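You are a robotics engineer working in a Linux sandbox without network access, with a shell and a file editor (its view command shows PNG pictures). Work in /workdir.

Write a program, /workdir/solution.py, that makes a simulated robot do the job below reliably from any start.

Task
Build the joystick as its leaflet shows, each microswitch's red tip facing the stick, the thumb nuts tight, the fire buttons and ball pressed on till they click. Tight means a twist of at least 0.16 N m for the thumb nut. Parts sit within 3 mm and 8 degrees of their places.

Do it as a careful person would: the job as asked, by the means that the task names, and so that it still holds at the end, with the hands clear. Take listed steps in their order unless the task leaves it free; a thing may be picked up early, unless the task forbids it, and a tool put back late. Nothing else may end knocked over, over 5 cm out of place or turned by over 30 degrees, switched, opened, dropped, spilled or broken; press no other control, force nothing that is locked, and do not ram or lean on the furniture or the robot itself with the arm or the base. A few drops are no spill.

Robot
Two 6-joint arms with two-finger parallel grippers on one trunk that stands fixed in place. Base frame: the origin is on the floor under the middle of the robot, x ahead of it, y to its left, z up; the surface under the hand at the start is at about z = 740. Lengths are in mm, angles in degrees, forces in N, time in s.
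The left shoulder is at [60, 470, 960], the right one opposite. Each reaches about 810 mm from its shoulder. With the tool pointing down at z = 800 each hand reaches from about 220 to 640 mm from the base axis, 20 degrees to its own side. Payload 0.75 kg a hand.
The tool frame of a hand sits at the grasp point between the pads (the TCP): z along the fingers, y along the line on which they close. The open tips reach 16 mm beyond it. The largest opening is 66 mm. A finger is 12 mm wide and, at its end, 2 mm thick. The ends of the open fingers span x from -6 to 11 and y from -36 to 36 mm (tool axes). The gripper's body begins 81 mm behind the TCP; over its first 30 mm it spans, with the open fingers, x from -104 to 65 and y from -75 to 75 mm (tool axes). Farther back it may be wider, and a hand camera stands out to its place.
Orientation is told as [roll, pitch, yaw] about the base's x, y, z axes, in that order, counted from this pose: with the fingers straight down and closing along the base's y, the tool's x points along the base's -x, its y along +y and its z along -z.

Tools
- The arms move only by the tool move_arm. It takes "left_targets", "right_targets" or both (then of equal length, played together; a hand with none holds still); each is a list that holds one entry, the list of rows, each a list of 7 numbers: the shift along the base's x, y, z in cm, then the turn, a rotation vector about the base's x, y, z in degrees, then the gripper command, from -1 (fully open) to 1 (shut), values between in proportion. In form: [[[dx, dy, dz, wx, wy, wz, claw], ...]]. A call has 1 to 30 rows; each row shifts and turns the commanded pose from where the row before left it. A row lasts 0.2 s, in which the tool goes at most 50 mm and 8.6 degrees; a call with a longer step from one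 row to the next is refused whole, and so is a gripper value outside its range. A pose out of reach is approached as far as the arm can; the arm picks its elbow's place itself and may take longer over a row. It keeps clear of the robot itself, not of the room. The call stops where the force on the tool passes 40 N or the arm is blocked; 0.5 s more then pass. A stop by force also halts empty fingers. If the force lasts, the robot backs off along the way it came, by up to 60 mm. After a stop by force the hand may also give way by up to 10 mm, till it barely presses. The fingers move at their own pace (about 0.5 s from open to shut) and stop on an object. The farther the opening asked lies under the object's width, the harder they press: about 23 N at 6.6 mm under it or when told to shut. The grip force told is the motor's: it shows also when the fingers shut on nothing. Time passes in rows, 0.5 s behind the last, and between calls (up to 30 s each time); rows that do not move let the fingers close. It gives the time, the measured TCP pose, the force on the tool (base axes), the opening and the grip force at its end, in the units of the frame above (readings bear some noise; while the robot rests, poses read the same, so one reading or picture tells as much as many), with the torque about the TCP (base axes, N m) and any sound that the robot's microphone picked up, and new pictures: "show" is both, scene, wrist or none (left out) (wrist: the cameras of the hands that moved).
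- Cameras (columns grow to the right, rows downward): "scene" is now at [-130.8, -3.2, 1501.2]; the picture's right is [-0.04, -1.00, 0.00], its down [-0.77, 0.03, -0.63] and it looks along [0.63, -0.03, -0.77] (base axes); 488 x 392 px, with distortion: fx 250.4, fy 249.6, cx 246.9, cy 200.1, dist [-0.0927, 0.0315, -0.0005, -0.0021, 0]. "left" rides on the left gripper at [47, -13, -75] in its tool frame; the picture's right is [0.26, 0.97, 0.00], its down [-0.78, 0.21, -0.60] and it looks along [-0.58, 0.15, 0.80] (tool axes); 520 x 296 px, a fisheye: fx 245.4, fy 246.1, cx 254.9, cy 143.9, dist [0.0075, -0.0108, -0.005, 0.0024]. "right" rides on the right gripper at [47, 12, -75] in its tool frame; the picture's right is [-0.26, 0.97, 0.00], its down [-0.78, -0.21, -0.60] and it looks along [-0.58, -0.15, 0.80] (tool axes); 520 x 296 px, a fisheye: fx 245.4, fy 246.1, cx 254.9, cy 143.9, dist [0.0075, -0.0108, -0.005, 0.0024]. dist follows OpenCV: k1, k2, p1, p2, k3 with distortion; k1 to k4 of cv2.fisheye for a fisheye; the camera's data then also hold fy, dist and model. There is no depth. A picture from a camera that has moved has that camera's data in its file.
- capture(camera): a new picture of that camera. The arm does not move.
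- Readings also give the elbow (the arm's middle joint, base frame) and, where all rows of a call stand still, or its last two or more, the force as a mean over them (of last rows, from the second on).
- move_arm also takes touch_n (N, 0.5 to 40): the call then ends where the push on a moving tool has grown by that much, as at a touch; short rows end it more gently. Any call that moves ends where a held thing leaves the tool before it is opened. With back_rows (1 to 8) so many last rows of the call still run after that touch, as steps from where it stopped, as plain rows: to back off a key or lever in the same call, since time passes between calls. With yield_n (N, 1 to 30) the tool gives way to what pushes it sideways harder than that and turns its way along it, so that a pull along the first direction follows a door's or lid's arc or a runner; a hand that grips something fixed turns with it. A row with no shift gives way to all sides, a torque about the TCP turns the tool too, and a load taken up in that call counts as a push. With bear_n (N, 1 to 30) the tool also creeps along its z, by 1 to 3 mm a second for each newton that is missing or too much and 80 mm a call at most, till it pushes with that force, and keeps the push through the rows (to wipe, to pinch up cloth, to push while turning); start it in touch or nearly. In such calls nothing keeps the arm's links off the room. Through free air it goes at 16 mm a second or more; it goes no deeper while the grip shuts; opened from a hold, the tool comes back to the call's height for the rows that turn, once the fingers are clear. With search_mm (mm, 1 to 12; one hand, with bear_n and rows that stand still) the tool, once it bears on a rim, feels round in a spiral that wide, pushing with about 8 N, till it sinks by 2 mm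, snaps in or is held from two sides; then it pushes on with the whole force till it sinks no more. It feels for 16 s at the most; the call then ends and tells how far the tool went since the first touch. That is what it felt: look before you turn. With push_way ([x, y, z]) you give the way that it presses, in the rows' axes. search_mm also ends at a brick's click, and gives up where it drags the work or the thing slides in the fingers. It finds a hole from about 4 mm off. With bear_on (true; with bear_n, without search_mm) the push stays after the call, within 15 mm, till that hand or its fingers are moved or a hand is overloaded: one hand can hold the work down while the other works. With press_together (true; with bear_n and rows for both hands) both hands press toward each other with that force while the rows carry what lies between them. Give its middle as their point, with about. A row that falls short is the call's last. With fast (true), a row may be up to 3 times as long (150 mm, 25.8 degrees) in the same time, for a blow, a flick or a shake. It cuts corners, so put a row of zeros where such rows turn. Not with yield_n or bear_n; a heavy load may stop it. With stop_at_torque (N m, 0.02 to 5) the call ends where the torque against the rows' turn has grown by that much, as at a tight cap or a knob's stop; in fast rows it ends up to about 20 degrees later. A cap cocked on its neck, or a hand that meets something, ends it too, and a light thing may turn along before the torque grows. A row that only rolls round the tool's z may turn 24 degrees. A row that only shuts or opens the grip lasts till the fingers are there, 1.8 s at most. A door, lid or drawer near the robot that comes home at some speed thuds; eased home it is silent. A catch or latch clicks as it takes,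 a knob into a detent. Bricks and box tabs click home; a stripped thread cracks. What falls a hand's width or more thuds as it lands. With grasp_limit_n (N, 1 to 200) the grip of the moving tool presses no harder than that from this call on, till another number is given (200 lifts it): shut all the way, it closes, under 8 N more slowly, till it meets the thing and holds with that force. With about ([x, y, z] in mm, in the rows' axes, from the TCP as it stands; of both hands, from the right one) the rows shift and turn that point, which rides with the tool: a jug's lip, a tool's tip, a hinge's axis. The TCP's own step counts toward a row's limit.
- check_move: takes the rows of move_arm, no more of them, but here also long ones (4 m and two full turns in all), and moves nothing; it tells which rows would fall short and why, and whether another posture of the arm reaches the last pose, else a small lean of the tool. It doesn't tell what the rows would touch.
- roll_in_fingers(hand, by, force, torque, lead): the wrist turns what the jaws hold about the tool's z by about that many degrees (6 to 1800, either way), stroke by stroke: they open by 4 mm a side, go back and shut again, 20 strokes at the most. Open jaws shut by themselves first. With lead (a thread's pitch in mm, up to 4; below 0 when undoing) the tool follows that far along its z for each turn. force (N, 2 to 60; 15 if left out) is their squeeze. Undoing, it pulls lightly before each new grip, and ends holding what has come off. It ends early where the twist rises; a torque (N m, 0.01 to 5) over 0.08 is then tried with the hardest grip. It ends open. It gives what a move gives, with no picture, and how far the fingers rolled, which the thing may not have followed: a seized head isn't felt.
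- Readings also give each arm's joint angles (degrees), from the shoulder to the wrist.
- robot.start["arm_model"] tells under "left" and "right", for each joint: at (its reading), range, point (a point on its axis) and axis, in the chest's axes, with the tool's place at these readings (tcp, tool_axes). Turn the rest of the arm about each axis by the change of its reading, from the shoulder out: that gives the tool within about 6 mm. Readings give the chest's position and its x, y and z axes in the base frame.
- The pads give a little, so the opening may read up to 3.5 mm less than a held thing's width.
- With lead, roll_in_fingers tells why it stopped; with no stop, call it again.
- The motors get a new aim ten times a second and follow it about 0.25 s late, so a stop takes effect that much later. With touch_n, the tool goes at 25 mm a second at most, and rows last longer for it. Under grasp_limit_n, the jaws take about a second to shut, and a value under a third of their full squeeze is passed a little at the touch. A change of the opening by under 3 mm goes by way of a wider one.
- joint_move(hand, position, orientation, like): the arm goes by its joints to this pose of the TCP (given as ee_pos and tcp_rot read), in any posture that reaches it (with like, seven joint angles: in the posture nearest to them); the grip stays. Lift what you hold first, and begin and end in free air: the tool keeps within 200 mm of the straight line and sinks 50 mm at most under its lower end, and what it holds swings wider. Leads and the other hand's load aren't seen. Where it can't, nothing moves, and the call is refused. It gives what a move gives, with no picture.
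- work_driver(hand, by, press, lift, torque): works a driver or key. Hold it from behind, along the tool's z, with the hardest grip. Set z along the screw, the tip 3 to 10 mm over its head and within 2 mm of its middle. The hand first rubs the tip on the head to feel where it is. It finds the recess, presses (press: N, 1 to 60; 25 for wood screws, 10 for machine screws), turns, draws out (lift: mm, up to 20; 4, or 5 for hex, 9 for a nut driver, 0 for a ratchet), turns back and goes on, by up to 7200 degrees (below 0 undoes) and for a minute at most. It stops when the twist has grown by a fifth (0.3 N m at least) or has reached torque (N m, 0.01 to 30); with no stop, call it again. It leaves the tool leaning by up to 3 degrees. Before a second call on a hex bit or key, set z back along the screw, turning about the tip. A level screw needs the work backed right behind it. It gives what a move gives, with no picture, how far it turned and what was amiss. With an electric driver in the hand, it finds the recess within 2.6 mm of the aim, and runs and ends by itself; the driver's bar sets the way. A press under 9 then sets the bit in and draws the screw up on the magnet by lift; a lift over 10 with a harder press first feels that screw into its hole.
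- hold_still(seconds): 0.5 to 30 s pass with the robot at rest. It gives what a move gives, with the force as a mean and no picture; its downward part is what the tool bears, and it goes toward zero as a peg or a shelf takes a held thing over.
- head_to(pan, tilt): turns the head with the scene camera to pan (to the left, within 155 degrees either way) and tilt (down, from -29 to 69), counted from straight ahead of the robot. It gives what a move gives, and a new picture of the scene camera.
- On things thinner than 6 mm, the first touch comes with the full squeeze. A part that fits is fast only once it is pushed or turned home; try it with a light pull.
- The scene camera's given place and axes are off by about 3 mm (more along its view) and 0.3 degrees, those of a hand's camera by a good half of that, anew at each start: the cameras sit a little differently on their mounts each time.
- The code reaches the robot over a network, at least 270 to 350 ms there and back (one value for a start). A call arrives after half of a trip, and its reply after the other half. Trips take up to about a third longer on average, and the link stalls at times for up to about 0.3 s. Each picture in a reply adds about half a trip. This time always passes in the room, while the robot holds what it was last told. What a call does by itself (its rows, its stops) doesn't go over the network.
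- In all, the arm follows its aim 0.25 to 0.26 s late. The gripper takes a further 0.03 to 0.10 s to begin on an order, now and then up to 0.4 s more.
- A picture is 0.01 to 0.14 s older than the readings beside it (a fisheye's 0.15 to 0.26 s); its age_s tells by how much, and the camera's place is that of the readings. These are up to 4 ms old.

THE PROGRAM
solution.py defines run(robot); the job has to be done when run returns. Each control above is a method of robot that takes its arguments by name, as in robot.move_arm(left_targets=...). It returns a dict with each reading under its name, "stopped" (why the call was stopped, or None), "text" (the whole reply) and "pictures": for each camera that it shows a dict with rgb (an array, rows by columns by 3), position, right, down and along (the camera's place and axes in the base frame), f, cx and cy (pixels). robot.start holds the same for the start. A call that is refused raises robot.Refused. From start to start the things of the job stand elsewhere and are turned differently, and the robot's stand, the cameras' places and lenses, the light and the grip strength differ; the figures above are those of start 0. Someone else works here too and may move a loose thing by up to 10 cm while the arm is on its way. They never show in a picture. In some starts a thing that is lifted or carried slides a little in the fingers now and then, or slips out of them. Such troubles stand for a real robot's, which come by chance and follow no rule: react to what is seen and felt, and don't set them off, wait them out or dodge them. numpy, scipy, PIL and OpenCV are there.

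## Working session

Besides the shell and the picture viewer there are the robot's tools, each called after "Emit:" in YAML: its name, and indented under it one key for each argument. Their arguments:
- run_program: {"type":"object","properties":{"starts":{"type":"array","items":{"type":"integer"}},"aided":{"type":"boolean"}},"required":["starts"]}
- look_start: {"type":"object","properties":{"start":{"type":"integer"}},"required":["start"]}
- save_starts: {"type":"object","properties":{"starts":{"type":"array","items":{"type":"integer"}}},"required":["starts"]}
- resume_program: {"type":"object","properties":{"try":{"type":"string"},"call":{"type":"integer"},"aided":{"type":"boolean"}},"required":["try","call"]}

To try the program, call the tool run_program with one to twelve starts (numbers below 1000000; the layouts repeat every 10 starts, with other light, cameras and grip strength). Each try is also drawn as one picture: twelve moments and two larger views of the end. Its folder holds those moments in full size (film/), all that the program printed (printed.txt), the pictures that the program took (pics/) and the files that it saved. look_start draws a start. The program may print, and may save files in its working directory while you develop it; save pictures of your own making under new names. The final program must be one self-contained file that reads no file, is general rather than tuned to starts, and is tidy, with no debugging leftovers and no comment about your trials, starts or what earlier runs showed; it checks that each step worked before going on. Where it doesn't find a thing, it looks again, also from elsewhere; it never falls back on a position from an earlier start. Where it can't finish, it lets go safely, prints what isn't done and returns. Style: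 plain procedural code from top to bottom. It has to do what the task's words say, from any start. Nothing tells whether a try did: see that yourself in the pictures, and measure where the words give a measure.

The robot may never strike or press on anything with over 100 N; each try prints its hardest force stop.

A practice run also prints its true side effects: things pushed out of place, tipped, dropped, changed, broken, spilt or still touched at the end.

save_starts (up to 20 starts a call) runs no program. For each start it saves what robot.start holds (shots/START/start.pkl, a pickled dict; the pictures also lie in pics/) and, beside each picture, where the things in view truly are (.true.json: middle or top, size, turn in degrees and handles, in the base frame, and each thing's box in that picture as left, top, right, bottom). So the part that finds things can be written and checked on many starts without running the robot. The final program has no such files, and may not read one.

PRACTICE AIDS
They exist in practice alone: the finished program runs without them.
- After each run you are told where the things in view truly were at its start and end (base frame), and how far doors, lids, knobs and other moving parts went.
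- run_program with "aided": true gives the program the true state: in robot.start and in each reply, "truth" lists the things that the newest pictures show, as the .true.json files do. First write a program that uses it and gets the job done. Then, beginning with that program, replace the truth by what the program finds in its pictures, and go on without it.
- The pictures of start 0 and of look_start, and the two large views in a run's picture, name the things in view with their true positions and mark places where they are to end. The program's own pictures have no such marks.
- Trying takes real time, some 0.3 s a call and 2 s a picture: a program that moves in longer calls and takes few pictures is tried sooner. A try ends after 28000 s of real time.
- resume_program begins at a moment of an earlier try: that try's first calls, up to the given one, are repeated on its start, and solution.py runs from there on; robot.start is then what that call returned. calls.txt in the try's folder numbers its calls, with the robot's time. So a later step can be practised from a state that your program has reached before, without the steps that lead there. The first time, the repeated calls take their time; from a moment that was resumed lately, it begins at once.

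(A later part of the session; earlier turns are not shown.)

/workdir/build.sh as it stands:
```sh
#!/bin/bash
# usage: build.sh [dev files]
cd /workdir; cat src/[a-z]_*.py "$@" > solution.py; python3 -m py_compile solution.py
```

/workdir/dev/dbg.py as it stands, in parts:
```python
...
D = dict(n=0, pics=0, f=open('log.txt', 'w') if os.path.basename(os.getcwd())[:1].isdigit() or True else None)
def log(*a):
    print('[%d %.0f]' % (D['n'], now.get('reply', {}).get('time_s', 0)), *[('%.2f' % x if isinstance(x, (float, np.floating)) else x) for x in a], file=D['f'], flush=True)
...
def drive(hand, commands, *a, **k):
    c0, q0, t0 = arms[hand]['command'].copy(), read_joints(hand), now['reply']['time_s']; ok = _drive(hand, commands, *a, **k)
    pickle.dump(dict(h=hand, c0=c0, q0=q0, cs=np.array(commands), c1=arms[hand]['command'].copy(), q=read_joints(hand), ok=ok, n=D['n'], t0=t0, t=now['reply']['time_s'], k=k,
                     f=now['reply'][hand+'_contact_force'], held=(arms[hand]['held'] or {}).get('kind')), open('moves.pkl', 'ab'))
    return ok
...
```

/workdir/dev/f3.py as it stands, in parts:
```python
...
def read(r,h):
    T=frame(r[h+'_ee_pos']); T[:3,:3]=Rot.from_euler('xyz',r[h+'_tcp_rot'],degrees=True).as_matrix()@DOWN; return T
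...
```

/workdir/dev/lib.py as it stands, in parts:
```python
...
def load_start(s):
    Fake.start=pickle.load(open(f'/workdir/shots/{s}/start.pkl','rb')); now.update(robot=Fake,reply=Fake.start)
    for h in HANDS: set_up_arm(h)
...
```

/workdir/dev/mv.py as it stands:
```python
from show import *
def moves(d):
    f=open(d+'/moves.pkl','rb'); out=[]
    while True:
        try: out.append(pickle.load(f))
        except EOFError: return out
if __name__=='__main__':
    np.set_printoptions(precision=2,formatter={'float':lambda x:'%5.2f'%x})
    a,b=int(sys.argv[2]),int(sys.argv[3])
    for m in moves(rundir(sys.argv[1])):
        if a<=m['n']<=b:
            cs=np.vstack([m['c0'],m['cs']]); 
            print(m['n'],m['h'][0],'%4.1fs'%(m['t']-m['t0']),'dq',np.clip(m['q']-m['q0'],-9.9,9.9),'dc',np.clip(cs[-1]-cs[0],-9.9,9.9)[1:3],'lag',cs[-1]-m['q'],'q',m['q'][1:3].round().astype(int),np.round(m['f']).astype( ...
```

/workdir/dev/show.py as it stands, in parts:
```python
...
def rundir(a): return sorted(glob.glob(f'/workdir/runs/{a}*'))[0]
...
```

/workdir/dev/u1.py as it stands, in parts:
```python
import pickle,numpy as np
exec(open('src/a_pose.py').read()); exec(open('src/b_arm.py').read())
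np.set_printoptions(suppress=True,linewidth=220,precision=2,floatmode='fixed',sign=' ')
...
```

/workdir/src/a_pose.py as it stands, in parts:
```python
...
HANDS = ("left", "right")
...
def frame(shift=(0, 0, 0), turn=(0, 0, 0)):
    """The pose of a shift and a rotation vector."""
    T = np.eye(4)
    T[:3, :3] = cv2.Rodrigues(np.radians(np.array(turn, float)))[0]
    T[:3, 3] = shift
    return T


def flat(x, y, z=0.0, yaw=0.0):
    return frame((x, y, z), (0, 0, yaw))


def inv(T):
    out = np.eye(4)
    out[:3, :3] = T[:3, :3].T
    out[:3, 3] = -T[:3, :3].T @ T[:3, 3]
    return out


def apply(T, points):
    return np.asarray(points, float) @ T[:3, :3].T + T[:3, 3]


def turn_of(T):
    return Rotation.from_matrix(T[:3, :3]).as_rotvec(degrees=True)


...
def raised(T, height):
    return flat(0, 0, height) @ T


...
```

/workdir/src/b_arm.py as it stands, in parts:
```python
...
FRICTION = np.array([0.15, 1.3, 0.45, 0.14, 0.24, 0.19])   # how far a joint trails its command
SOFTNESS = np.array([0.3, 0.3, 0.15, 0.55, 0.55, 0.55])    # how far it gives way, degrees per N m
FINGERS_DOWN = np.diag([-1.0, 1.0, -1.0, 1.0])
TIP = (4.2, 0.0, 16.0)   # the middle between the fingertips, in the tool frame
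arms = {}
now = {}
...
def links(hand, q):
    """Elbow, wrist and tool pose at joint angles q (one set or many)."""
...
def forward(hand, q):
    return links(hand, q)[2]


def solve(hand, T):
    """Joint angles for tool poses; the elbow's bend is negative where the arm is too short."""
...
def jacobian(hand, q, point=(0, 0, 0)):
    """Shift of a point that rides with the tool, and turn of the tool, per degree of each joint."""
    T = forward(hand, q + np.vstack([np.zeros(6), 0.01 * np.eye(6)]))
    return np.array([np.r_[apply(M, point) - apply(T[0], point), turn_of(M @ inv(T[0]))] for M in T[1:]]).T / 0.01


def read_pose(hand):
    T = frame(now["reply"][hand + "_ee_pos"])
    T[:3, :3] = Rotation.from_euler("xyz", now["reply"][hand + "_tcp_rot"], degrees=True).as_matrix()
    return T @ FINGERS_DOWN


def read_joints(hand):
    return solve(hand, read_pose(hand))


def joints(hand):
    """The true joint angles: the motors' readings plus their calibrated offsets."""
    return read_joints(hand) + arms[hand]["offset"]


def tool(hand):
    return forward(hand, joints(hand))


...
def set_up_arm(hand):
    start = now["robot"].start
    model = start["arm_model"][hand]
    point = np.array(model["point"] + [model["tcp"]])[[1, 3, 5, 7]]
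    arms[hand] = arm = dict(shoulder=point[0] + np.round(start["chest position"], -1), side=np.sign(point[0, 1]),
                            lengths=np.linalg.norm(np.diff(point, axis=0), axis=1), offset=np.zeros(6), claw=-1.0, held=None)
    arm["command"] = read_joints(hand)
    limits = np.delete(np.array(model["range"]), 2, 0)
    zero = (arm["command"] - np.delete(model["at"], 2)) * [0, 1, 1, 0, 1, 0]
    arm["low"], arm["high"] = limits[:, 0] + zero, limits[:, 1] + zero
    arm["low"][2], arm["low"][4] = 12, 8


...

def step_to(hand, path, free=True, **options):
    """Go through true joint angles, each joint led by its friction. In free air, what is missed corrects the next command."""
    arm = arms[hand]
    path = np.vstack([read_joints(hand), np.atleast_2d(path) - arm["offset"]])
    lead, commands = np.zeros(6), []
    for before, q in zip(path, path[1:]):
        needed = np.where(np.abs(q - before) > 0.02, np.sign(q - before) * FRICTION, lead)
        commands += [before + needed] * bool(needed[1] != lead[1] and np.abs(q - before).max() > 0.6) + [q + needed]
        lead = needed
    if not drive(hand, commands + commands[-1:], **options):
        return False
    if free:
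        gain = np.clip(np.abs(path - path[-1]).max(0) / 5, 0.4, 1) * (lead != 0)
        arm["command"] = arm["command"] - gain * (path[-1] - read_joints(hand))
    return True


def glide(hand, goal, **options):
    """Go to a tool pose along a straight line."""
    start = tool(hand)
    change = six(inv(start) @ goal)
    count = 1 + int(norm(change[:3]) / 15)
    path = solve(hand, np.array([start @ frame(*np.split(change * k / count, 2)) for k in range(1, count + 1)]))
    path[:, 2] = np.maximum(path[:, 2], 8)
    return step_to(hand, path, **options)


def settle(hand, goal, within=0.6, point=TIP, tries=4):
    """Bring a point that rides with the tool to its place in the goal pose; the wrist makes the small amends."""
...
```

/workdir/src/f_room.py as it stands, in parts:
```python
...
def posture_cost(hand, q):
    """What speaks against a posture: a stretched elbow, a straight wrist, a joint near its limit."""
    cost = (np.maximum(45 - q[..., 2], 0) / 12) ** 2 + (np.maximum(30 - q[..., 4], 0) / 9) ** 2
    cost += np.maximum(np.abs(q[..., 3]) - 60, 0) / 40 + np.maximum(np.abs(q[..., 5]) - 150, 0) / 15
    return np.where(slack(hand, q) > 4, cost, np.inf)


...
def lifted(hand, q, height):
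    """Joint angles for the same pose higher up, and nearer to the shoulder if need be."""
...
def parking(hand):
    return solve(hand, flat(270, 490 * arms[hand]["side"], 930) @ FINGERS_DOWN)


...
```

View /workdir/start0/pics/000_scene.png

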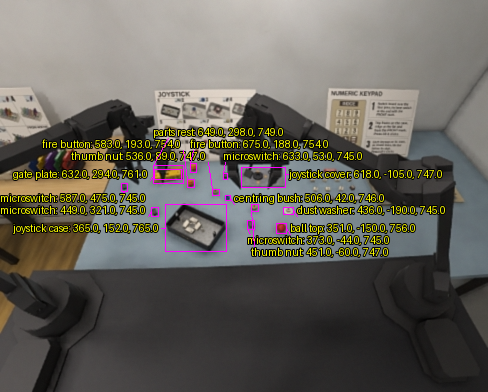

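```bash
cd /workdir/dev; python3 mv.py 013_start3 1 100
```

```text
1 l  2.5s dq [ 9.87  0.53  9.90 -0.26 -9.90  9.90] dc [ 1.62  9.90] lag [ 0.26  1.09 -0.17  0.05 -0.06  0.00] q [-68 100] [ 2 -3  5]
3 l  1.4s dq [ 0.20  0.07 -0.05 -0.40  0.08  0.41] dc [ 0.00  0.00] lag [-0.05  1.12  0.41  0.38 -0.25 -0.22] q [-68 100] [ 0 -1  2]
5 l  3.7s dq [ 9.90 -9.90  9.90 -0.72  7.11  9.90] dc [-9.90  9.90] lag [-0.86  0.13  1.36  1.45 -1.33 -1.36] q [-103  126] [11  0  1]
6 r  2.6s dq [-9.90 -6.44  9.90  0.24 -9.90 -9.90] dc [-6.45  9.90] lag [-0.26 -0.04 -1.14  0.03  0.44 -0.24] q [-70 101] [ 9 10 -2]
8 r  1.3s dq [ 0.00 -0.10  0.12  0.01 -0.16 -0.10] dc [ 0.00  0.00] lag [-0.10 -1.21  0.34 -0.02 -0.16 -0.10] q [-70 101] [ 8  9 -2]
10 r  3.6s dq [-9.90 -9.90  9.90  0.39  7.01 -9.90] dc [-9.90  9.90] lag [-0.59 -1.11  1.50 -0.73 -0.65  0.02] q [-101  126] [12  1  0]
13 r  5.5s dq [ 9.90  9.90 -9.90 -0.13  7.38  0.41] dc [ 9.90 -9.90] lag [ 0.56 -0.30  0.40 -0.60 -0.85  0.04] q [-45  65] [-7 -9  2]
15 r  5.6s dq [-3.34  4.33 -9.21  0.55  3.09 -9.90] dc [ 3.13 -7.95] lag [ 0.42  0.06  0.89 -1.91 -1.29  1.04] q [-41  55] [-13 -14  -1]
17 r  6.0s dq [ 9.90 -1.66  2.80 -3.34 -1.66  9.90] dc [-4.58  4.47] lag [-0.75 -2.14  1.34  1.34 -1.38 -1.65] q [-42  58] [10 16 -2]
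19 r  6.1s dq [-9.90 -9.90  9.90  2.46 -8.73 -9.90] dc [-9.90  9.90] lag [ 0.58 -0.36  2.23 -0.68 -2.33  0.95] q [-102  125] [11  0  2]
20 l  5.4s dq [-9.90  9.90 -9.90  1.75  9.90 -9.90] dc [ 9.90 -9.90] lag [-0.29 -0.85  0.22 -0.20  0.46  0.01] q [-28  35] [-11  23  -3]
22 l  6.1s dq [ 9.79 -0.01 -6.70  0.79  9.25  9.90] dc [-5.49  2.77] lag [-0.14 -4.24  9.15  1.39 -8.14 -0.20] q [-28  28] [-13  17  -5]
24 l  4.2s dq [-4.60 -9.00  9.90  0.41 -9.90 -9.90] dc [-8.97  9.90] lag [-0.19 -2.44  2.90  0.58 -2.75 -0.43] q [-37  48] [ 13 -21   0]
26 l  6.1s dq [ 9.90 -9.90  9.90  0.25 -9.90  2.96] dc [-9.90  9.90] lag [ 0.92  1.89  0.95  0.33 -2.22  1.05] q [-105  127] [10  1  2]
27 l  3.9s dq [-9.90  9.90 -9.90  0.20  6.98 -7.67] dc [ 9.90 -9.90] lag [-0.48 -0.38 -0.38  0.14  0.36 -0.18] q [-48  66] [-13  10  -2]
29 l  4.5s dq [ 9.90 -9.90  9.90 -0.52 -7.25  7.77] dc [-9.90  9.90] lag [ 1.23  0.82  1.69  0.51 -2.00  0.95] q [-104  126] [10 -1  2]
30 r  5.0s dq [ 9.90  9.90 -9.90 -1.56 -7.51  9.90] dc [ 9.90 -9.90] lag [-0.04 -0.45 -0.36  0.58 -0.09 -0.49] q [-40  72] [ -8 -14   2]
32 r  1.7s dq [-0.16 -1.15  1.08  0.70 -1.54 -0.82] dc [-3.25  1.47] lag [-0.13 -0.86  0.07  0.16 -0.21 -0.05] q [-41  73] [ 8 16 -4]
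33 r  1.2s dq [-0.04 -0.03  0.31 -0.11 -0.69  0.43] dc [ 2.58 -0.22] lag [ 0.04  1.57 -0.31  0.32 -0.03 -0.14] q [-41  73] [3 3 4]
34 r  2.1s dq [ 0.29  3.47 -0.20  0.06 -2.42 -0.51] dc [ 3.13 -0.44] lag [-0.09  1.12 -0.55  0.21 -0.31  0.04] q [-37  73] [-4 -7  4]
35 r  1.4s dq [ 0.01 -0.34 -0.01 -0.66 -0.28  0.90] dc [-2.71  0.51] lag [-0.01 -1.14  0.01 -0.06 -0.21  0.14] q [-38  73] [ 4  8 -6]
36 r  1.2s dq [-0.03  0.32  0.06 -0.02  0.07 -0.02] dc [ 2.67 -0.01] lag [ 0.03  1.15 -0.06  0.19  0.22  0.00] q [-37  73] [-2 -4  2]
37 r  1.2s dq [-0.02 -0.00  0.05 -0.01  0.18  0.08] dc [ 0.00  0.00] lag [ 0.05  1.21 -0.11  0.18  0.05 -0.08] q [-37  73] [ -5 -11   3]
38 r  2.9s dq [ 0.04 -1.57 -0.37  0.02  2.84 -0.02] dc [-4.98 -0.62] lag [-0.04 -2.19 -0.36  0.01  0.15 -0.22] q [-39  73] [  4   6 -13]
40 r  9.1s dq [ 0.22  8.99 -9.90  1.99  9.90 -9.90] dc [ 9.26 -9.90] lag [ 0.53 -1.48  4.99 -1.11 -6.46  0.68] q [-30  56] [ 3  4 -1]
41 r  3.3s dq [-0.13 -1.08  4.39 -0.34 -7.88  0.08] dc [-3.71  4.71] lag [ 0.66 -1.33  0.78 -1.04 -0.43  0.98] q [-31  61] [ 8 14 -7]
42 r  1.2s dq [ 0.12 -0.56 -0.01 -0.22 -0.12  0.84] dc [ 0.00  0.00] lag [ 0.54 -0.77  0.79 -0.82 -0.31  0.14] q [-32  61] [ 8 13 -5]
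43 r  2.0s dq [-0.41 -3.13 -1.40  1.00  3.66 -0.45] dc [-3.52 -1.85] lag [ 0.41 -1.16  0.34 -1.02  0.18  0.50] q [-35  59] [-2 -2 -7]
44 r  4.7s dq [ 9.90 -8.73 -0.33 -4.27  9.90  9.90] dc [-9.90  5.37] lag [-0.58 -4.14  5.72  2.45 -5.92 -1.60] q [-43  59] [ 2  4 -6]
46 r  5.2s dq [-8.21 -9.90  9.90  5.61 -9.90 -9.90] dc [-9.90  9.90] lag [ 1.64 -1.91  2.91 -2.80 -2.53  2.99] q [-55  78] [ 7 15 -2]
48 r  5.0s dq [-4.33  9.90 -9.90 -1.93  8.29 -9.90] dc [ 9.90 -9.90] lag [-0.33 -1.29  2.98 -1.18 -4.23 -0.30] q [-44  62] [-10 -16  -2]
50 r  5.0s dq [ 3.19 -9.90  9.90  2.49 -9.90 -9.90] dc [-9.90  9.90] lag [ 0.44 -1.11  1.82 -1.81 -3.59  1.06] q [-62  91] [ 8 12 -1]
53 r  9.4s dq [-9.90 -9.90  9.90 -4.98  9.90  9.90] dc [-9.90  9.90] lag [-1.82 -0.59  2.03  1.31 -3.52 -2.93] q [-102  125] [ 9 -1  0]
54 l  5.3s dq [-9.90  9.90 -9.90  0.52  9.90  9.90] dc [ 9.90 -9.90] lag [-0.13 -1.40  1.41  0.13 -1.55  0.40] q [-33  43] [-8 15  0]
56 l  5.0s dq [-6.65 -9.90  9.90  1.97 -6.75 -9.90] dc [-9.90  9.90] lag [ 0.57 -2.40  3.07 -2.14 -3.75  1.01] q [-45  62] [  8 -18   0]
58 l  4.6s dq [-4.24  9.90 -9.90 -0.06  9.15 -9.90] dc [ 9.90 -9.90] lag [ 0.11 -1.46  4.12 -2.04 -4.43 -0.24] q [-33  41] [-7 21 -2]
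60 l  5.1s dq [ 2.96 -5.84  9.61  0.50 -9.90 -9.90] dc [-9.90  9.90] lag [ 0.52 -2.96  3.60 -1.98 -4.28  0.73] q [-39  51] [  9 -22   0]
62 l  6.7s dq [ 9.90 -9.90  9.90 -4.01  0.50  9.90] dc [-9.90  9.90] lag [-0.55 -1.06  3.57  1.48 -5.05 -1.32] q [-101  124] [10  0  2]
65 l  6.2s dq [-9.90  9.90 -9.90  3.32 -9.90 -9.90] dc [ 9.90 -9.90] lag [-0.25 -0.47 -0.67  0.05  0.53 -0.28] q [-26  41] [-18  14   2]
68 l 10.4s dq [-6.16  9.19 -6.23  9.90  2.31  9.90] dc [ 7.32 -1.64] lag [ 0.69 -0.63  4.30 -1.08 -5.04 -0.18] q [-17  34] [ 6 -4  4]
70 l  1.8s dq [ 0.98 -0.35  1.39 -1.32 -4.65 -0.60] dc [-3.39  2.07] lag [ 0.03 -1.67  2.90  0.48 -1.41 -0.42] q [-17  36] [ 20 -20  -7]
71 l  1.4s dq [-0.11 -0.24  2.18  0.44 -1.29 -0.31] dc [-0.15  1.88] lag [-0.17 -1.43  0.72  0.32 -0.12 -0.12] q [-18  38] [ 20 -19  -7]
72 l  2.3s dq [-0.01  1.09  0.19  0.93 -1.69 -1.19] dc [ 4.27 -1.11] lag [-0.01  1.80 -0.70 -0.00  0.37  0.17] q [-16  38] [ 5 -5  3]
73 l  1.2s dq [ 0.01  0.01  0.66  0.10  0.08  0.08] dc [ 0.14  0.60] lag [-0.01  1.74 -0.66 -0.12  0.48  0.26] q [-16  39] [ 4 -5  2]
74 l  1.2s dq [-0.01  0.07  0.06  0.07  0.16 -0.02] dc [ 0.00  0.00] lag [-0.00  1.49 -0.72 -0.19  0.23  0.25] q [-16  39] [-8  9  4]
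75 l  2.9s dq [-0.07 -2.29  0.75 -0.61  1.92  1.21] dc [-5.20  1.58] lag [ 0.07 -1.42  0.11 -0.41  0.06  0.31] q [-19  40] [ 17 -16  -7]
77 l 10.9s dq [ 9.90 -9.90  9.90 -9.90  2.29 -9.90] dc [-9.90  9.90] lag [-0.40  0.35  2.79 -0.49 -4.25  2.45] q [-31  66] [ 4 -3  3]
78 l  2.4s dq [-0.60  0.76  2.30 -1.52 -5.16  3.86] dc [ 0.99  2.11] lag [-0.10  1.53  0.26 -0.02 -0.37  0.14] q [-31  68] [ 4 -2  4]
79 l  1.2s dq [-0.02 -0.00  0.31 -0.32 -0.35  0.35] dc [ 0.00  0.00] lag [-0.08  1.54 -0.05  0.30 -0.03 -0.22] q [-31  69] [ 5 -3  4]
80 l  2.2s dq [-0.01 -3.70  0.37  1.61  2.36 -2.49] dc [-6.42  0.79] lag [ 0.01 -1.18  0.37  0.53  0.35 -0.66] q [-34  69] [12 -9 -7]
81 l  4.4s dq [ 9.90 -9.90  9.90  9.90  9.90  9.90] dc [-9.90  9.90] lag [ 0.23 -1.46  3.99  1.87 -4.40 -1.38] q [-101  123] [11  0  1]
83 l  5.2s dq [-9.90  9.90 -9.90  1.93  2.22 -5.71] dc [ 9.90 -9.90] lag [-0.18 -0.12 -0.68 -0.05  0.09 -0.41] q [-38  58] [-13  12   0]
85 l  5.3s dq [-0.98  9.90 -9.90 -1.77  4.05  9.90] dc [ 9.90 -9.90] lag [-0.85 -1.41  5.25  1.43 -5.57 -0.58] q [-23  42] [ 4 -4  4]
87 l  1.6s dq [-0.28 -1.46  4.38  0.89 -2.99 -0.41] dc [-4.09  4.96] lag [-0.52 -1.22  0.67  0.82 -3.72 -0.49] q [-25  46] [ 15 -16  -4]
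88 l  1.5s dq [-0.11 -0.03  0.70 -0.17 -3.52 -0.26] dc [ 2.63  0.20] lag [-0.40  1.40 -0.03  0.99 -0.20 -0.23] q [-25  47] [-1  3  5]
89 l  1.2s dq [ 0.01  0.46 -0.99 -0.03  0.16  0.32] dc [ 0.04 -1.09] lag [-0.01  0.94  0.06  0.32  0.13  0.34] q [-25  46] [-15  16   2]
90 l  1.6s dq [-0.28  0.81  1.43  0.75 -2.55 -0.03] dc [ 1.39  1.24] lag [-0.13  1.66 -0.34  0.28  0.52 -0.52] q [-24  47] [ 4 -4  4]
91 l  1.2s dq [-0.03  0.03  0.04  0.08 -0.14 -0.07] dc [ 0.00  0.00] lag [-0.11  1.48 -0.06  0.14  0.35 -0.32] q [-24  47] [ 5 -5  8]
92 l  3.0s dq [ 0.04 -1.63 -1.06 -0.20  2.81  0.11] dc [-4.94 -0.62] lag [-0.04 -1.83  0.37  0.20 -0.18 -0.11] q [-25  46] [-2  2 -7]
93 l  6.9s dq [-9.90 -2.42  3.14 -0.25  3.66 -9.90] dc [-2.63  9.90] lag [-0.52 -1.81  7.04  0.65 -7.83 -0.72] q [-28  50] [ 2 -4  5]
95 l  3.5s dq [-0.99 -2.25  7.52  2.09 -9.65 -1.89] dc [-4.71  7.38] lag [-0.16 -1.13  0.18  0.52 -0.16 -0.57] q [-30  57] [  9 -20  -6]
96 l  1.3s dq [-0.06 -0.14  0.48  0.35 -0.64 -0.55] dc [ 2.59 -0.45] lag [ 0.06  1.53 -0.48  0.14  0.12 -0.00] q [-30  58] [-4  8  2]
97 l  1.4s dq [ 0.02  0.19 -0.37 -0.04  0.40  0.06] dc [ 0.22 -0.71] lag [-0.02  1.47 -0.82  0.34  0.50  0.19] q [-30  57] [-7 15  1]
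98 l  1.2s dq [-0.01 -0.00 -0.01  0.04 -0.23  0.37] dc [-1.40  0.67] lag [ 0.01  0.00  0.01  0.24 -0.20 -0.14] q [-30  57] [ 3 -7 -1]
99 l  3.9s dq [ 0.03  0.02  0.01 -0.03 -0.12  0.05] dc [ 2.06 -0.77] lag [ 0.15  2.05 -0.77  0.22 -0.27 -0.52] q [-30  57] [-7 12 12]
```

```bash
cd /workdir/dev; cat > mv2.py <<'E'
from mv import *
np.set_printoptions(precision=2,formatter={'float':lambda x:'%5.2f'%x})
d=rundir(sys.argv[1]); load_start(3)
M=moves(d)
for h in HANDS:
    ms=[m for m in M if m['h']==h]
    C=forward(h,ms[0]['c0']); C[:3,:3]=FINGERS_DOWN[:3,:3]
    for m in ms:
        A,B=forward(h,m['c0']),forward(h,np.clip(m['cs'][-1],arms[h]['low']-3,arms[h]['high']-.2))
        C=C.copy(); C[:3,3]+=B[:3,3]-A[:3,3]; C[:3,:3]=B[:3,:3]@A[:3,:3].T@C[:3,:3]
        T=forward(h,m['q'])
        cs=np.vstack([m['q0'],m['cs']])
        print(m['n'],h[0],m['ok'],'lag',solve(h,C)-m['q'],'cart',C[:3,3]-T[:3,3],turn_of(C@inv(T)),'q',m['q'].round().astype(int),m['held'] or '')
E
python3 mv2.py 013_start3 | cut -c1-170
```

```text
1 l True lag [ 0.37  0.70  0.39 -0.18 -0.93  0.23] cart [ 1.05  1.51 -6.21] [-0.01  0.23  0.24] q [-41 -68 100   0  59 -40] 
3 l True lag [ 0.17  0.65  0.35  0.22 -0.93 -0.18] cart [ 1.25  1.21 -5.71] [ 0.19 -0.07  0.24] q [-41 -68 100  -1  59 -40] 
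5 l True lag [-0.43 -0.08  0.86  0.36 -1.36 -0.72] cart [-0.01 -0.39 -3.79] [ 0.39 -0.53  0.17] q [   6 -103  126   -1   66    7] 
20 l True lag [-0.13  0.29 -0.73 -0.27 -0.23 -0.41] cart [-0.49 -3.99  0.95] [-0.73 -0.07  0.31] q [-64 -28  35   0  84 -79] 
22 l True lag [ 0.08 -1.16  1.21  0.43 -1.79 -0.05] cart [ 3.59 -1.16  4.89] [-1.16 -1.37  0.09] q [-54 -28  28   1  94  62] 
24 l True lag [-0.36 -2.12  0.39  0.48 -1.01 -0.76] cart [ 0.65 -4.38 17.65] [-2.12 -1.84  0.29] q [-59 -37  48   2  82  -3] 
26 l True lag [-0.19 -0.08  0.76  0.28 -1.68 -0.35] cart [ 1.75  0.25 -3.32] [ 0.30 -1.00 -0.00] q [   5 -105  127    2   68    0] 
27 l True lag [-0.36  0.65 -0.99  0.12  0.01 -0.42] cart [ 2.15 -4.55 -0.67] [-0.07 -0.36  0.02] q [-33 -48  66   2  74  -8] 
29 l True lag [ 0.28 -0.50  1.00  0.27 -1.37  0.09] cart [-0.74  1.75 -3.00] [ 0.30 -0.84  0.05] q [   4 -104  126    2   67    0] 
54 l True lag [-0.15 -0.73  1.24  0.34 -1.79  0.04] cart [ 0.62 -1.79  0.40] [-0.96 -0.89 -0.32] q [-61 -33  43   2  84  84] 
56 l True lag [-0.26 -2.11  0.61  0.24 -1.06 -0.48] cart [-0.30 -3.33 15.13] [-2.32 -1.19  0.07] q [-68 -45  62   4  77 -13] 
58 l True lag [-0.06  0.10  0.07 -0.30 -0.73 -0.33] cart [-0.88 -2.51 -1.56] [-0.63  0.08  0.26] q [-72 -33  41   4  86 -91] 
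60 l True lag [ 0.38 -2.61  1.25 -0.49 -1.68 -0.02] cart [ 2.83 -1.76 19.27] [-3.02 -0.63  0.37] q [ -69  -39   51    4   70 -164] 
62 l True lag [ 0.14  0.18  0.68  0.19 -1.71  0.20] cart [ 2.04  1.31 -4.08] [ 0.25 -0.83 -0.16] q [   6 -101  124    0   71    2] 
65 l True lag [-0.19 -0.24  0.42 -0.24 -1.80 -0.24] cart [ 1.55 -5.13  2.29] [-1.30 -1.04 -0.01] q [ -39  -26   41    4   54 -134] 
68 l True lag [-0.12 -0.25  1.45  0.89 -2.04 -1.28] cart [-0.01 -1.97 -3.33] [-0.70 -0.83 -0.37] q [-45 -17  34  32  57 116] 
70 l True lag [ 0.04 -2.77  1.18  1.13 -1.84 -1.50] cart [ 6.82 -5.33 27.50] [-2.50 -2.83  0.02] q [-44 -17  36  31  52 116] 
71 l True lag [-0.19 -2.75  1.00  1.24 -1.77 -1.32] cart [ 5.96 -7.88 28.21] [-2.41 -2.94 -0.39] q [-44 -18  38  31  50 115] 
72 l True lag [-0.04  0.15  0.24  1.16 -1.42 -1.24] cart [ 2.72 -2.19 -0.44] [-0.69 -1.15 -0.16] q [-44 -16  38  32  49 114] 
73 l True lag [-0.04  0.23  0.26  0.98 -1.10 -1.00] cart [ 1.69 -1.13 -1.99] [-0.37 -0.82 -0.12] q [-44 -16  39  32  49 114] 
74 l True lag [-0.03  0.16  0.20  0.91 -1.26 -0.98] cart [ 2.19 -2.03 -0.79] [-0.62 -0.93 -0.19] q [-44 -16  39  32  49 114] 
75 l True lag [ 0.04 -2.52  0.58  0.51 -1.25 -0.70] cart [ 6.33 -5.98 26.54] [-2.31 -2.35 -0.18] q [-44 -19  40  32  51 115] bush
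77 l True lag [ 0.23  0.57 -0.01 -1.38 -0.49  1.53] cart [ 1.20 -1.01 -3.48] [-0.94 -0.08 -0.03] q [-34 -31  66 -39  53 -95] bush
78 l True lag [-0.00  0.78 -0.13 -1.40 -0.56  1.72] cart [-0.03 -2.28 -4.96] [-0.80 -0.19 -0.33] q [-34 -31  68 -40  48 -91] bush
79 l True lag [ 0.01  0.79 -0.44 -1.08 -0.21  1.37] cart [ 0.57 -2.38 -3.86] [-0.69 -0.11 -0.38] q [-34 -31  69 -40  48 -90] bush
80 l True lag [ 0.11 -1.74 -0.33 -0.72  0.20  0.73] cart [ 5.38 -4.54 19.10] [-1.70 -1.59 -0.22] q [-34 -34  69 -39  50 -93] 
81 l True lag [-0.32 -0.35  1.11  0.76 -1.22 -0.54] cart [-1.82  1.16 -4.06] [ 0.76 -0.40 -0.09] q [   5 -101  123    0   70    2] 
83 l True lag [-0.27  0.67 -0.76  0.56 -0.40 -0.73] cart [ 2.56 -3.29 -2.38] [ 0.03 -0.76  0.25] q [-44 -38  58   2  73  -4] 
85 l True lag [-0.25 -0.24  1.47 -0.07 -2.31  0.22] cart [-1.02 -2.70 -5.17] [-0.83 -0.70 -0.46] q [-45 -23  42   0  77 130] 
87 l True lag [-0.19 -2.69  1.47 -0.10 -2.46 -0.38] cart [ 4.56 -7.77 18.28] [-2.70 -2.53  0.17] q [-45 -25  46   1  73 130] 
88 l True lag [-0.22 -0.11  1.17  0.33 -2.55 -0.20] cart [ 1.19 -2.84 -4.61] [-0.87 -1.25 -0.21] q [-45 -25  47   1  70 129] 
89 l True lag [ 0.08 -0.51  1.05 -0.04 -2.19  0.38] cart [ 2.95 -2.14 -0.14] [-1.22 -1.12 -0.32] q [-45 -25  46   1  70 130] 
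90 l True lag [-0.04 -0.01  0.99  0.02 -1.91 -0.43] cart [ 0.49 -1.13 -4.63] [-0.68 -0.66  0.31] q [-46 -24  47   2  67 130] 
91 l True lag [-0.02 -0.04  0.94 -0.06 -1.77 -0.36] cart [ 0.39 -1.03 -4.13] [-0.69 -0.56  0.31] q [-46 -24  47   2  67 130] 
92 l True lag [ 0.05 -3.11  0.98 -0.02 -2.15 -0.14] cart [ 8.08 -7.73 25.59] [-3.09 -2.96  0.14] q [-46 -25  46   2  70 130] bush
93 l True lag [-0.02  0.55  0.31 -0.13 -0.83 -0.04] cart [-0.73  0.18 -6.83] [-0.02  0.12  0.06] q [-65 -28  50   2  74 -69] bush
95 l True lag [-0.02 -1.84  0.04 -0.06 -0.81 -0.29] cart [ 2.94 -7.67 16.91] [-2.43 -1.01  0.25] q [-66 -30  57   4  64 -71] bush
96 l True lag [ 0.19  0.80 -0.77 -0.25 -0.49  0.10] cart [ 2.35 -2.87 -3.95] [-0.51  0.03  0.18] q [-66 -30  58   4  63 -71] bush
97 l True lag [ 0.11  0.84 -1.12 -0.05  0.04  0.37] cart [ 2.31 -3.00 -2.64] [-0.22 -0.04 -0.23] q [-66 -30  57   4  64 -71] bush
98 l True lag [ 0.14 -0.52 -0.48 -0.08 -0.54  0.05] cart [ 3.53 -5.31  7.05] [-1.44 -0.55  0.10] q [-66 -30  57   4  63 -71] bush
99 l True lag [ 0.28  1.48 -1.19 -0.05 -0.63 -0.48] cart [ 3.90 -2.92 -8.26] [-0.36 -0.10  0.74] q [-66 -30  57   4  63 -71] bush
103 l True lag [ 0.62  2.02 -2.96 -0.48  2.07  0.06] cart [ 5.60 -1.32 -5.16] [ 0.88  0.79  0.92] q [-66 -31  59   4  61 -72] bush
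104 l True lag [ 0.78 -2.08 -3.86 -0.29  2.31  1.36] cart [13.90 -15.13 37.40] [-3.31 -1.26 -0.32] q [-66 -31  59   4  64 -72] 
105 l True lag [ 0.90 -1.82 -3.91 -0.42  2.05  1.44] cart [14.70 -15.23 35.30] [-3.42 -1.17 -0.23] q [-66 -32  59   4  65 -72] 
6 r True lag [-0.33 -0.48 -0.52  0.19 -0.52 -0.39] cart [ 5.24  2.41  5.43] [ 1.10 -1.05 -0.04] q [ 41 -70 101   0  58  41] 
8 r True lag [-0.29 -0.38 -0.62  0.10 -0.44 -0.30] cart [ 5.44  2.61  5.33] [ 1.00 -1.05 -0.04] q [ 41 -70 101   0  58  41] 
10 r True lag [ 0.08 -0.19  0.96 -0.33 -1.26  0.56] cart [-1.05 -0.66 -3.85] [-0.34 -0.46 -0.34] q [  -5 -101  126    1   65   -6] 
13 r True lag [ 0.40  0.65  0.04 -0.45 -1.33  0.41] cart [ 0.43  3.91 -5.91] [ 0.26 -0.72  0.13] q [ 54 -45  65   0  72  -5] 
15 r True lag [ 0.08  0.10  0.21 -0.31 -1.45  0.32] cart [ 2.71  2.81 -1.95] [ 0.69 -0.95 -0.18] q [ 51 -41  55   1  76 -70] 
17 r True lag [ 0.02 -2.17  0.76  0.05 -0.82  0.24] cart [ 0.45  1.68 15.76] [ 2.02 -0.99 -0.20] q [ 62 -42  58  -2  74  63] 
19 r True lag [ 0.14 -0.56  1.63 -0.45 -2.31  0.39] cart [-0.87 -0.77 -5.54] [-0.52 -1.20 -0.07] q [  -6 -102  125    0   65   -6] 
30 r True lag [-0.01  0.67 -0.63  0.44 -0.80 -0.13] cart [ 1.41  4.76 -2.92] [ 0.85 -0.07 -0.10] q [ 59 -40  72  -1  58 115] 
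32 r True lag [-0.29 -1.42 -0.20  0.35 -0.75 -0.39] cart [ 5.28  5.68 13.29] [ 2.16 -1.00 -0.08] q [ 59 -41  73  -1  56 115] 
33 r True lag [-0.11  1.13 -0.66  0.50 -0.57 -0.41] cart [ 1.12  2.71 -6.67] [ 0.29  0.30  0.04] q [ 59 -41  73  -1  55 115] 
34 r True lag [-0.24  0.75 -0.83  0.48 -0.79 -0.39] cart [ 3.60  4.48 -2.75] [ 0.94 -0.13 -0.12] q [ 59 -37  73  -1  53 115] 
35 r True lag [-0.26 -1.57 -0.38  0.23 -0.73 -0.21] cart [ 6.48  7.58 15.48] [ 2.38 -1.23 -0.17] q [ 59 -38  73  -1  53 115] 
36 r True lag [-0.22  0.71 -0.38  0.50 -0.29 -0.35] cart [ 0.95  0.67 -4.48] [ 0.16  0.37 -0.16] q [ 59 -37  73  -2  53 115] 
37 r True lag [-0.20  0.71 -0.42  0.51 -0.47 -0.43] cart [ 1.25  1.57 -4.28] [ 0.36  0.26 -0.05] q [ 59 -37  73  -2  53 115] 
38 r True lag [-0.29 -2.57 -0.84  0.34 -0.33 -0.56] cart [ 8.37 10.87 26.03] [ 3.32 -1.70  0.09] q [ 59 -39  73  -2  56 115] case
40 r True lag [ 0.10 -0.04  0.12 -0.25 -1.41 -0.05] cart [ 2.08  3.79 -0.42] [ 1.02 -0.87  0.25] q [ 59 -30  56   0  67 -32] case
41 r True lag [ 0.39 -2.52  0.38 -0.67 -1.68  1.06] cart [ 4.46 10.71 22.12] [ 3.02 -2.41 -0.34] q [ 59 -31  61   0  59 -32] case
42 r True lag [ 0.27 -1.97  0.38 -0.45 -1.55  0.22] cart [ 3.66  8.51 16.92] [ 2.50 -1.93  0.27] q [ 59 -32  61   0  59 -31] case
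43 r True lag [ 0.16 -2.12 -0.45 -0.67 -0.92  0.65] cart [ 6.06  8.92 22.57] [ 2.68 -2.29 -0.23] q [ 59 -35  59   1  62 -32] 
44 r True lag [-0.10 -2.07 -0.04  0.34 -0.79 -0.07] cart [ 1.37  4.86 18.38] [ 2.84 -0.62 -0.07] q [ 71 -43  59  -3  77 101] 
46 r True lag [-0.08 -1.72  0.70 -0.03 -1.17 -0.11] cart [ 1.64  1.42 10.31] [ 1.92 -1.05  0.00] q [ 63 -55  78   2  66   1] 
48 r True lag [-0.24 -0.26  0.70 -0.09 -1.83 -0.06] cart [ 3.66  1.47 -1.33] [ 1.14 -0.80 -0.16] q [ 59 -44  62   0  75 -92] 
50 r True lag [-0.17 -1.82  1.19  1.22 -2.19 -1.62] cart [ 0.23  1.97 11.52] [ 2.68 -1.08  0.59] q [  62  -62   91    3   38 -166] 
53 r True lag [ 0.43  0.16  0.83 -0.51 -1.66  0.87] cart [ 1.19  0.05 -4.51] [-0.46 -0.68 -0.17] q [  -3 -102  125   -2   67   -2] 
```

```bash
cd /workdir/dev; cat > mv3.py <<'E'
from mv import *
np.set_printoptions(precision=2,formatter={'float':lambda x:'%5.2f'%x})
def feats(h,q):
    J=jacobian(h,q); T=forward(h,q); Ji=np.linalg.inv(J)
    cart=np.c_[Ji[:,:3],Ji[:,3:]@T[:3,:3]]
    e0,w0,T0=links(h,q); e,w,Ts=links(h,q+.01*np.eye(6))
    G=np.c_[e[:,2]-e0[2],w[:,2]-w0[2],100*(Ts[:,2,:3]-T0[2,:3])]/np.radians(.01)/1000*SOFTNESS[:,None]  # per N
    return np.c_[cart,G]
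for run in ('013_start3','013_start6','012_start3'):
  try: M=moves(rundir(run))
  except Exception as e: print(e); continue
  load_start(3)
  for h in HANDS:
    ms=[m for m in M if m['h']==h]
    C=forward(h,ms[0]['c0']); C[:3,:3]=FINGERS_DOWN[:3,:3]; A_=[];Y=[];S=[];N=[]
    for m in ms:
        if not m['ok'] or m['n']>97: break
        A,B=forward(h,m['c0']),forward(h,np.clip(m['cs'][-1],arms[h]['low']-3,arms[h]['high']-.2))
        C=C.copy(); C[:3,3]+=B[:3,3]-A[:3,3]; C[:3,:3]=B[:3,:3]@A[:3,:3].T@C[:3,:3]
        cs=np.vstack([m['c0'],m['cs']])
        if len(cs)<3 or m['held']=='case': continue
        d=cs[-1]-cs[-3]; s=np.sign(d)*(np.abs(d)>.5)*(np.abs(m['q']-m['q0'])>.3)
        A_.append(np.c_[feats(h,m['q']),np.diag(s)]); Y.append(solve(h,C)-m['q']); S.append(s); N.append(m['n'])
    A_,Y,S=map(np.array,(A_,Y,S)); k=S!=0
    prior=np.r_[[8]*3,[1]*3,[10]*5,[.3]*6]; mean=np.r_[np.zeros(11),FRICTION]
    x=np.linalg.lstsq(np.vstack([A_[k]/.2,np.diag(1/prior)]),np.r_[Y[k]/.2,mean/prior],rcond=None)[0]
    R=Y-A_@x
    print(run,h,len(Y),'p',x[:3],'r',x[3:6],'g',x[6:11],'F',x[11:]); print('   rms',np.array([np.sqrt((R[k[:,j],j]**2).mean()) for j in range(6)]))
E
python3 mv3.py
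```

```text
013_start3 left 35 p [-0.12  0.18 -9.27] r [-0.33  0.34  0.00] g [14.81  3.71  0.73 -0.17  1.58] F [ 0.08  1.30  0.29  0.13  0.26  0.38]
   rms [ 0.03  0.14  0.28  0.24  0.26  0.10]
013_start3 right 18 p [ 0.30 -0.44 -7.36] r [ 0.48  0.03 -0.00] g [ 2.63  7.97  0.59  1.16  0.22] F [ 0.15  1.11  0.37  0.08  0.37  0.11]
   rms [  nan  0.06  0.04  0.02  0.05  0.02]
013_start6 left 8 p [-1.13 -0.66 -6.78] r [-0.44 -0.02 -0.00] g [ 4.04 12.41  0.12  0.07  5.98] F [ 0.15  1.26  0.36  0.14  0.38  0.19]
   rms [  nan  0.02  0.02   nan  0.03   nan]
013_start6 right 13 p [ 0.83  0.81 -0.04] r [ 0.02 -0.21 -0.00] g [ 1.70  5.16 -2.30  0.08  1.38] F [ 0.15  1.32 -0.05  0.14 -0.20  0.19]
   rms [  nan  0.01  0.08   nan  0.12   nan]
[Errno 2] No such file or directory: '/workdir/runs/012_start3/moves.pkl'/workdir/dev/mv3.py:28: RuntimeWarning: Mean of empty slice.
  print(run,h,len(Y),'p',x[:3],'r',x[3:6],'g',x[6:11],'F',x[11:]); print('   rms',np.array([np.sqrt((R[k[:,j],j]**2).mean()) for j in range(6)]))
numpy/_core/_methods.py:144: RuntimeWarning: invalid value encountered in scalar divide
  ret = ret.dtype.type(ret / rcount)
```

```bash
cd /workdir; python3 - <<'E'
s=open('src/b_arm.py').read()
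a=s.index('def step_to'); b=s.index('def glide')
new='''def lag_terms(hand, q, way):
    """How far each joint trails its command per unit of each cause: weights on the links, friction, drift."""
    here, there = (np.c_[elbow[:, 2], wrist[:, 2], 100 * T[:, 2, :3]] for elbow, wrist, T in (links(hand, [q]), links(hand, q + np.eye(6))))
    return np.c_[0.057 * SOFTNESS[:, None] * (there - here), np.diag(way), np.eye(6)]


def learn_lag(hand, way, travelled):
    """After a move through free air, refine the causes of lag and the commanded pose, as a Kalman filter does."""
    arm, q = arms[hand], read_joints(hand)
    per_offset = np.linalg.inv(jacobian(hand, q))
    per_offset[:, 3:] = per_offset[:, 3:] @ read_pose(hand)[:3, :3]
    H = np.c_[-per_offset, lag_terms(hand, q, way)]
    P = arm["doubt"] + np.diag(np.r_[np.zeros(17), 0.002 + 0.01 * np.minimum(travelled, 3)])
    gain = P @ H.T @ np.linalg.inv(H @ P @ H.T + np.diag(np.where(way, 0.1, 3 * FRICTION) ** 2))
    change = gain @ (arm["command"] - q - H[:, 6:] @ arm["causes"])
    arm["command"] = arm["command"] + per_offset @ change[:6]
    arm["causes"], arm["doubt"] = arm["causes"] + change[6:], P - gain @ H @ P


def lose_command(hand):
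    """The robot has set its commanded pose anew, to about where the tool is."""
    arms[hand]["command"] = read_joints(hand)
    arms[hand]["doubt"] += np.diag(np.r_[[64] * 3, [1] * 3, np.zeros(17)])


def step_to(hand, path, free=True, **options):
    """Go through true joint angles, each joint led by its lag."""
    arm = arms[hand]
    path = np.vstack([read_joints(hand), np.atleast_2d(path) - arm["offset"]])
    way, commands = np.zeros(6), []
    for before, q in zip(path, path[1:]):
        turns = np.where(np.abs(q - before) > 0.02, np.sign(q - before), way)
        led = [before] * bool(turns[1] != way[1] and np.abs(q - before).max() > 0.6) + [q]
        commands += [angles + lag_terms(hand, angles, turns) @ arm["causes"] for angles in led]
        way = turns
    if not drive(hand, commands + commands[-1:], **options):
        return False
    if free:
        learn_lag(hand, way, np.ptp(path, axis=0))
    return True


'''
s=s[:a]+new+s[b:]
s=s.replace('''            arm["command"] = read_joints(hand)
            return False''','''            lose_command(hand)
            return False''')
s=s.replace('''    arm["command"] = read_joints(hand)
    limits''','''    arm["causes"] = np.r_[5, 5, 0, 0, 2, FRICTION, np.zeros(6)]
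    arm["doubt"] = np.diag(np.r_[np.zeros(6), 25, 25, 1, 1, 4, np.square(0.3 * FRICTION), np.full(6, 0.04)])
    lose_command(hand)
    limits''')
open('src/b_arm.py','w').write(s)
E
cat > dev/r4.py <<'E'
_learn = learn_lag
def learn_lag(hand, way, travelled):
    pickle.dump(dict(h=hand, way=way, travelled=travelled, n=D['n'], tag=D.get('tag')), open('learn.pkl', 'ab')); _learn(hand, way, travelled)
def run(robot):
    now.update({"robot": robot, "reply": robot.start}); rng = np.random.default_rng(1)
    for hand in HANDS: set_up_arm(hand)
    try:
      for hand in HANDS: step_to(hand, solve(hand, flat(340, 300 * arms[hand]["side"], 1000) @ FINGERS_DOWN)); step_to(hand, parking(hand))
      for hand in HANDS:
        for i in range(14):
            while True:
                at = (280, -15) + rng.uniform(-30, 30, 2) if i % 2 else rng.uniform((300, -300), (600, 300))
                T = frame((*at, 860), np.r_[rng.normal(0, 12, 2) * (i % 2 == 0), 0]) @ flat(0, 0, 0, rng.uniform(-180, 180)) @ FINGERS_DOWN
                if posture_cost(hand, solve(hand, T)) < 1: break
            def err(G): return np.r_[apply(tool(hand), TIP) - apply(G, TIP), turn_of(tool(hand) @ inv(G))]
            D['tag'] = 'long'; step_to(hand, [lifted(hand, joints(hand), 40), lifted(hand, solve(hand, T), 40), solve(hand, raised(T, 15))]); log('E long', err(raised(T, 15)))
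            D['tag'] = 'down'; glide(hand, raised(T, 5), pace=.1); log('E down', err(raised(T, 5)))
            D['tag'] = 'settle'; settle(hand, raised(T, 3), .4); log('E settled', err(raised(T, 3)))
            D['tag'] = 'ins'; glide(hand, raised(T, -1), pace=.03); log('E ins', err(raised(T, -1)))
            D['tag'] = 'ins2'; glide(hand, raised(T, -5), pace=.03); log('E ins2', err(raised(T, -5)))
            D['tag'] = 'up'; glide(hand, raised(T, 5), pace=.1); log('E up', err(raised(T, 5)))
        log(arms[hand]['causes'])
        step_to(hand, [lifted(hand, joints(hand), 60), parking(hand)])
    except Exception as e: log(traceback.format_exc())
E
./build.sh dev/dbg.py dev/r4.py
```

```text
(no output)
```

Emit:
run_program:
  starts: [3,6]

```text
start 3: the program ran to its end; ended at 631 s after 254 calls; force stops 0; side effects: none; picture: runs/014_start3/film.png
truly, at the start (base frame, mm): joystick case middle [364.0, -24.0, 765.0], turned 123.0 degrees; centring bush middle [587.0, 78.0, 746.0], turned 170.0 degrees; microswitch middle [702.0, 300.0, 745.0], turned 24.0 degrees; microswitch middle [377.0, 155.0, 745.0], turned 82.0 degrees; microswitch middle [401.0, 231.0, 745.0], turned -179.0 degrees; microswitch middle [475.0, 304.0, 745.0], turned 56.0 degrees; stick shaft middle [536.0, 191.0, 788.0], turned -65.0 degrees; gate plate middle [500.0, 174.0, 761.0], turned -65.0 degrees; joystick cover middle [653.0, -160.0, 747.0], turned -88.0 degrees; dust washer middle [519.0, 36.0, 745.0], turned 33.0 degrees; thumb nut middle [578.0, -335.0, 747.0], turned 5.0 degrees; fire button middle [447.0, -415.0, 754.0], turned -102.0 degrees; thumb nut middle [666.0, -326.0, 747.0], turned 146.0 degrees; fire button middle [516.0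, -48.0, 754.0], turned 130.0 degrees; ball top middle [362.0, -205.0, 756.0], turned -72.0 degrees; parts rest middle [516.0, 181.0, 749.0], turned -65.0 degrees
truly, at the end (base frame, mm): joystick case middle [364.0, -24.0, 765.0], turned 123.0 degrees; centring bush middle [587.0, 78.0, 746.0], turned 170.0 degrees; microswitch middle [702.0, 300.0, 745.0], turned 24.0 degrees; microswitch middle [377.0, 155.0, 745.0], turned 82.0 degrees; microswitch middle [401.0, 231.0, 745.0], turned -179.0 degrees; microswitch middle [475.0, 304.0, 745.0], turned 56.0 degrees; stick shaft middle [536.0, 191.0, 788.0], turned -65.0 degrees; gate plate middle [500.0, 174.0, 761.0], turned -65.0 degrees; joystick cover middle [653.0, -160.0, 747.0], turned -88.0 degrees; dust washer middle [519.0, 36.0, 745.0], turned 33.0 degrees; thumb nut middle [578.0, -335.0, 747.0], turned 5.0 degrees; fire button middle [447.0, -415.0, 754.0], turned -102.0 degrees; thumb nut middle [666.0, -326.0, 747.0], turned 146.0 degrees; fire button middle [516.0, -48.0, 754.0], turned 130.0 degrees; ball top middle [362.0, -205.0, 756.0], turned -72.0 degrees; eight keycap middle [480.0, -468.0, 746.0], turned -105.0 degrees

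start 6: the program ran to its end; ended at 598 s after 246 calls; force stops 0; side effects: none; picture: runs/014_start6/film.png
truly, at the start (base frame, mm): joystick case middle [608.0, -92.0, 765.0], turned 28.0 degrees; centring bush middle [438.0, -89.0, 746.0], turned 87.0 degrees; microswitch middle [561.0, 100.0, 745.0], turned -73.0 degrees; microswitch middle [428.0, 270.0, 745.0], turned -77.0 degrees; microswitch middle [512.0, 156.0, 745.0], turned -124.0 degrees; microswitch middle [367.0, -30.0, 745.0], turned 55.0 degrees; stick shaft middle [667.0, 123.0, 788.0], turned -93.0 degrees; gate plate middle [627.0, 125.0, 761.0], turned -93.0 degrees; joystick cover middle [620.0, -360.0, 747.0], turned 106.0 degrees; dust washer middle [406.0, -277.0, 745.0], turned -160.0 degrees; thumb nut middle [499.0, -315.0, 747.0], turned -80.0 degrees; fire button middle [404.0, -147.0, 754.0], turned 120.0 degrees; thumb nut middle [314.0, -347.0, 747.0], turned -160.0 degrees; fire button middle [495.0, -446.0, 754.0], turned 13.0 degrees; ball top middle [454.0, 34.0, 756.0], turned 158.0 degrees; parts rest middle [645.0, 124.0, 749.0], turned -93.0 degrees
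truly, at the end (base frame, mm): joystick case middle [608.0, -92.0, 765.0], turned 28.0 degrees; centring bush middle [438.0, -89.0, 746.0], turned 87.0 degrees; microswitch middle [561.0, 100.0, 745.0], turned -73.0 degrees; microswitch middle [428.0, 270.0, 745.0], turned -77.0 degrees; microswitch middle [512.0, 156.0, 745.0], turned -124.0 degrees; microswitch middle [367.0, -30.0, 745.0], turned 55.0 degrees; stick shaft middle [667.0, 123.0, 788.0], turned -93.0 degrees; gate plate middle [627.0, 125.0, 761.0], turned -93.0 degrees; joystick cover middle [620.0, -360.0, 747.0], turned 106.0 degrees; dust washer middle [406.0, -277.0, 745.0], turned -160.0 degrees; thumb nut middle [499.0, -315.0, 747.0], turned -80.0 degrees; fire button middle [404.0, -147.0, 754.0], turned 120.0 degrees; thumb nut middle [314.0, -347.0, 747.0], turned -160.0 degrees; fire button middle [495.0, -446.0, 754.0], turned 13.0 degrees; ball top middle [454.0, 34.0, 756.0], turned 158.0 degrees; eight keycap middle [480.0, -518.0, 746.0], turned -105.0 degrees
```

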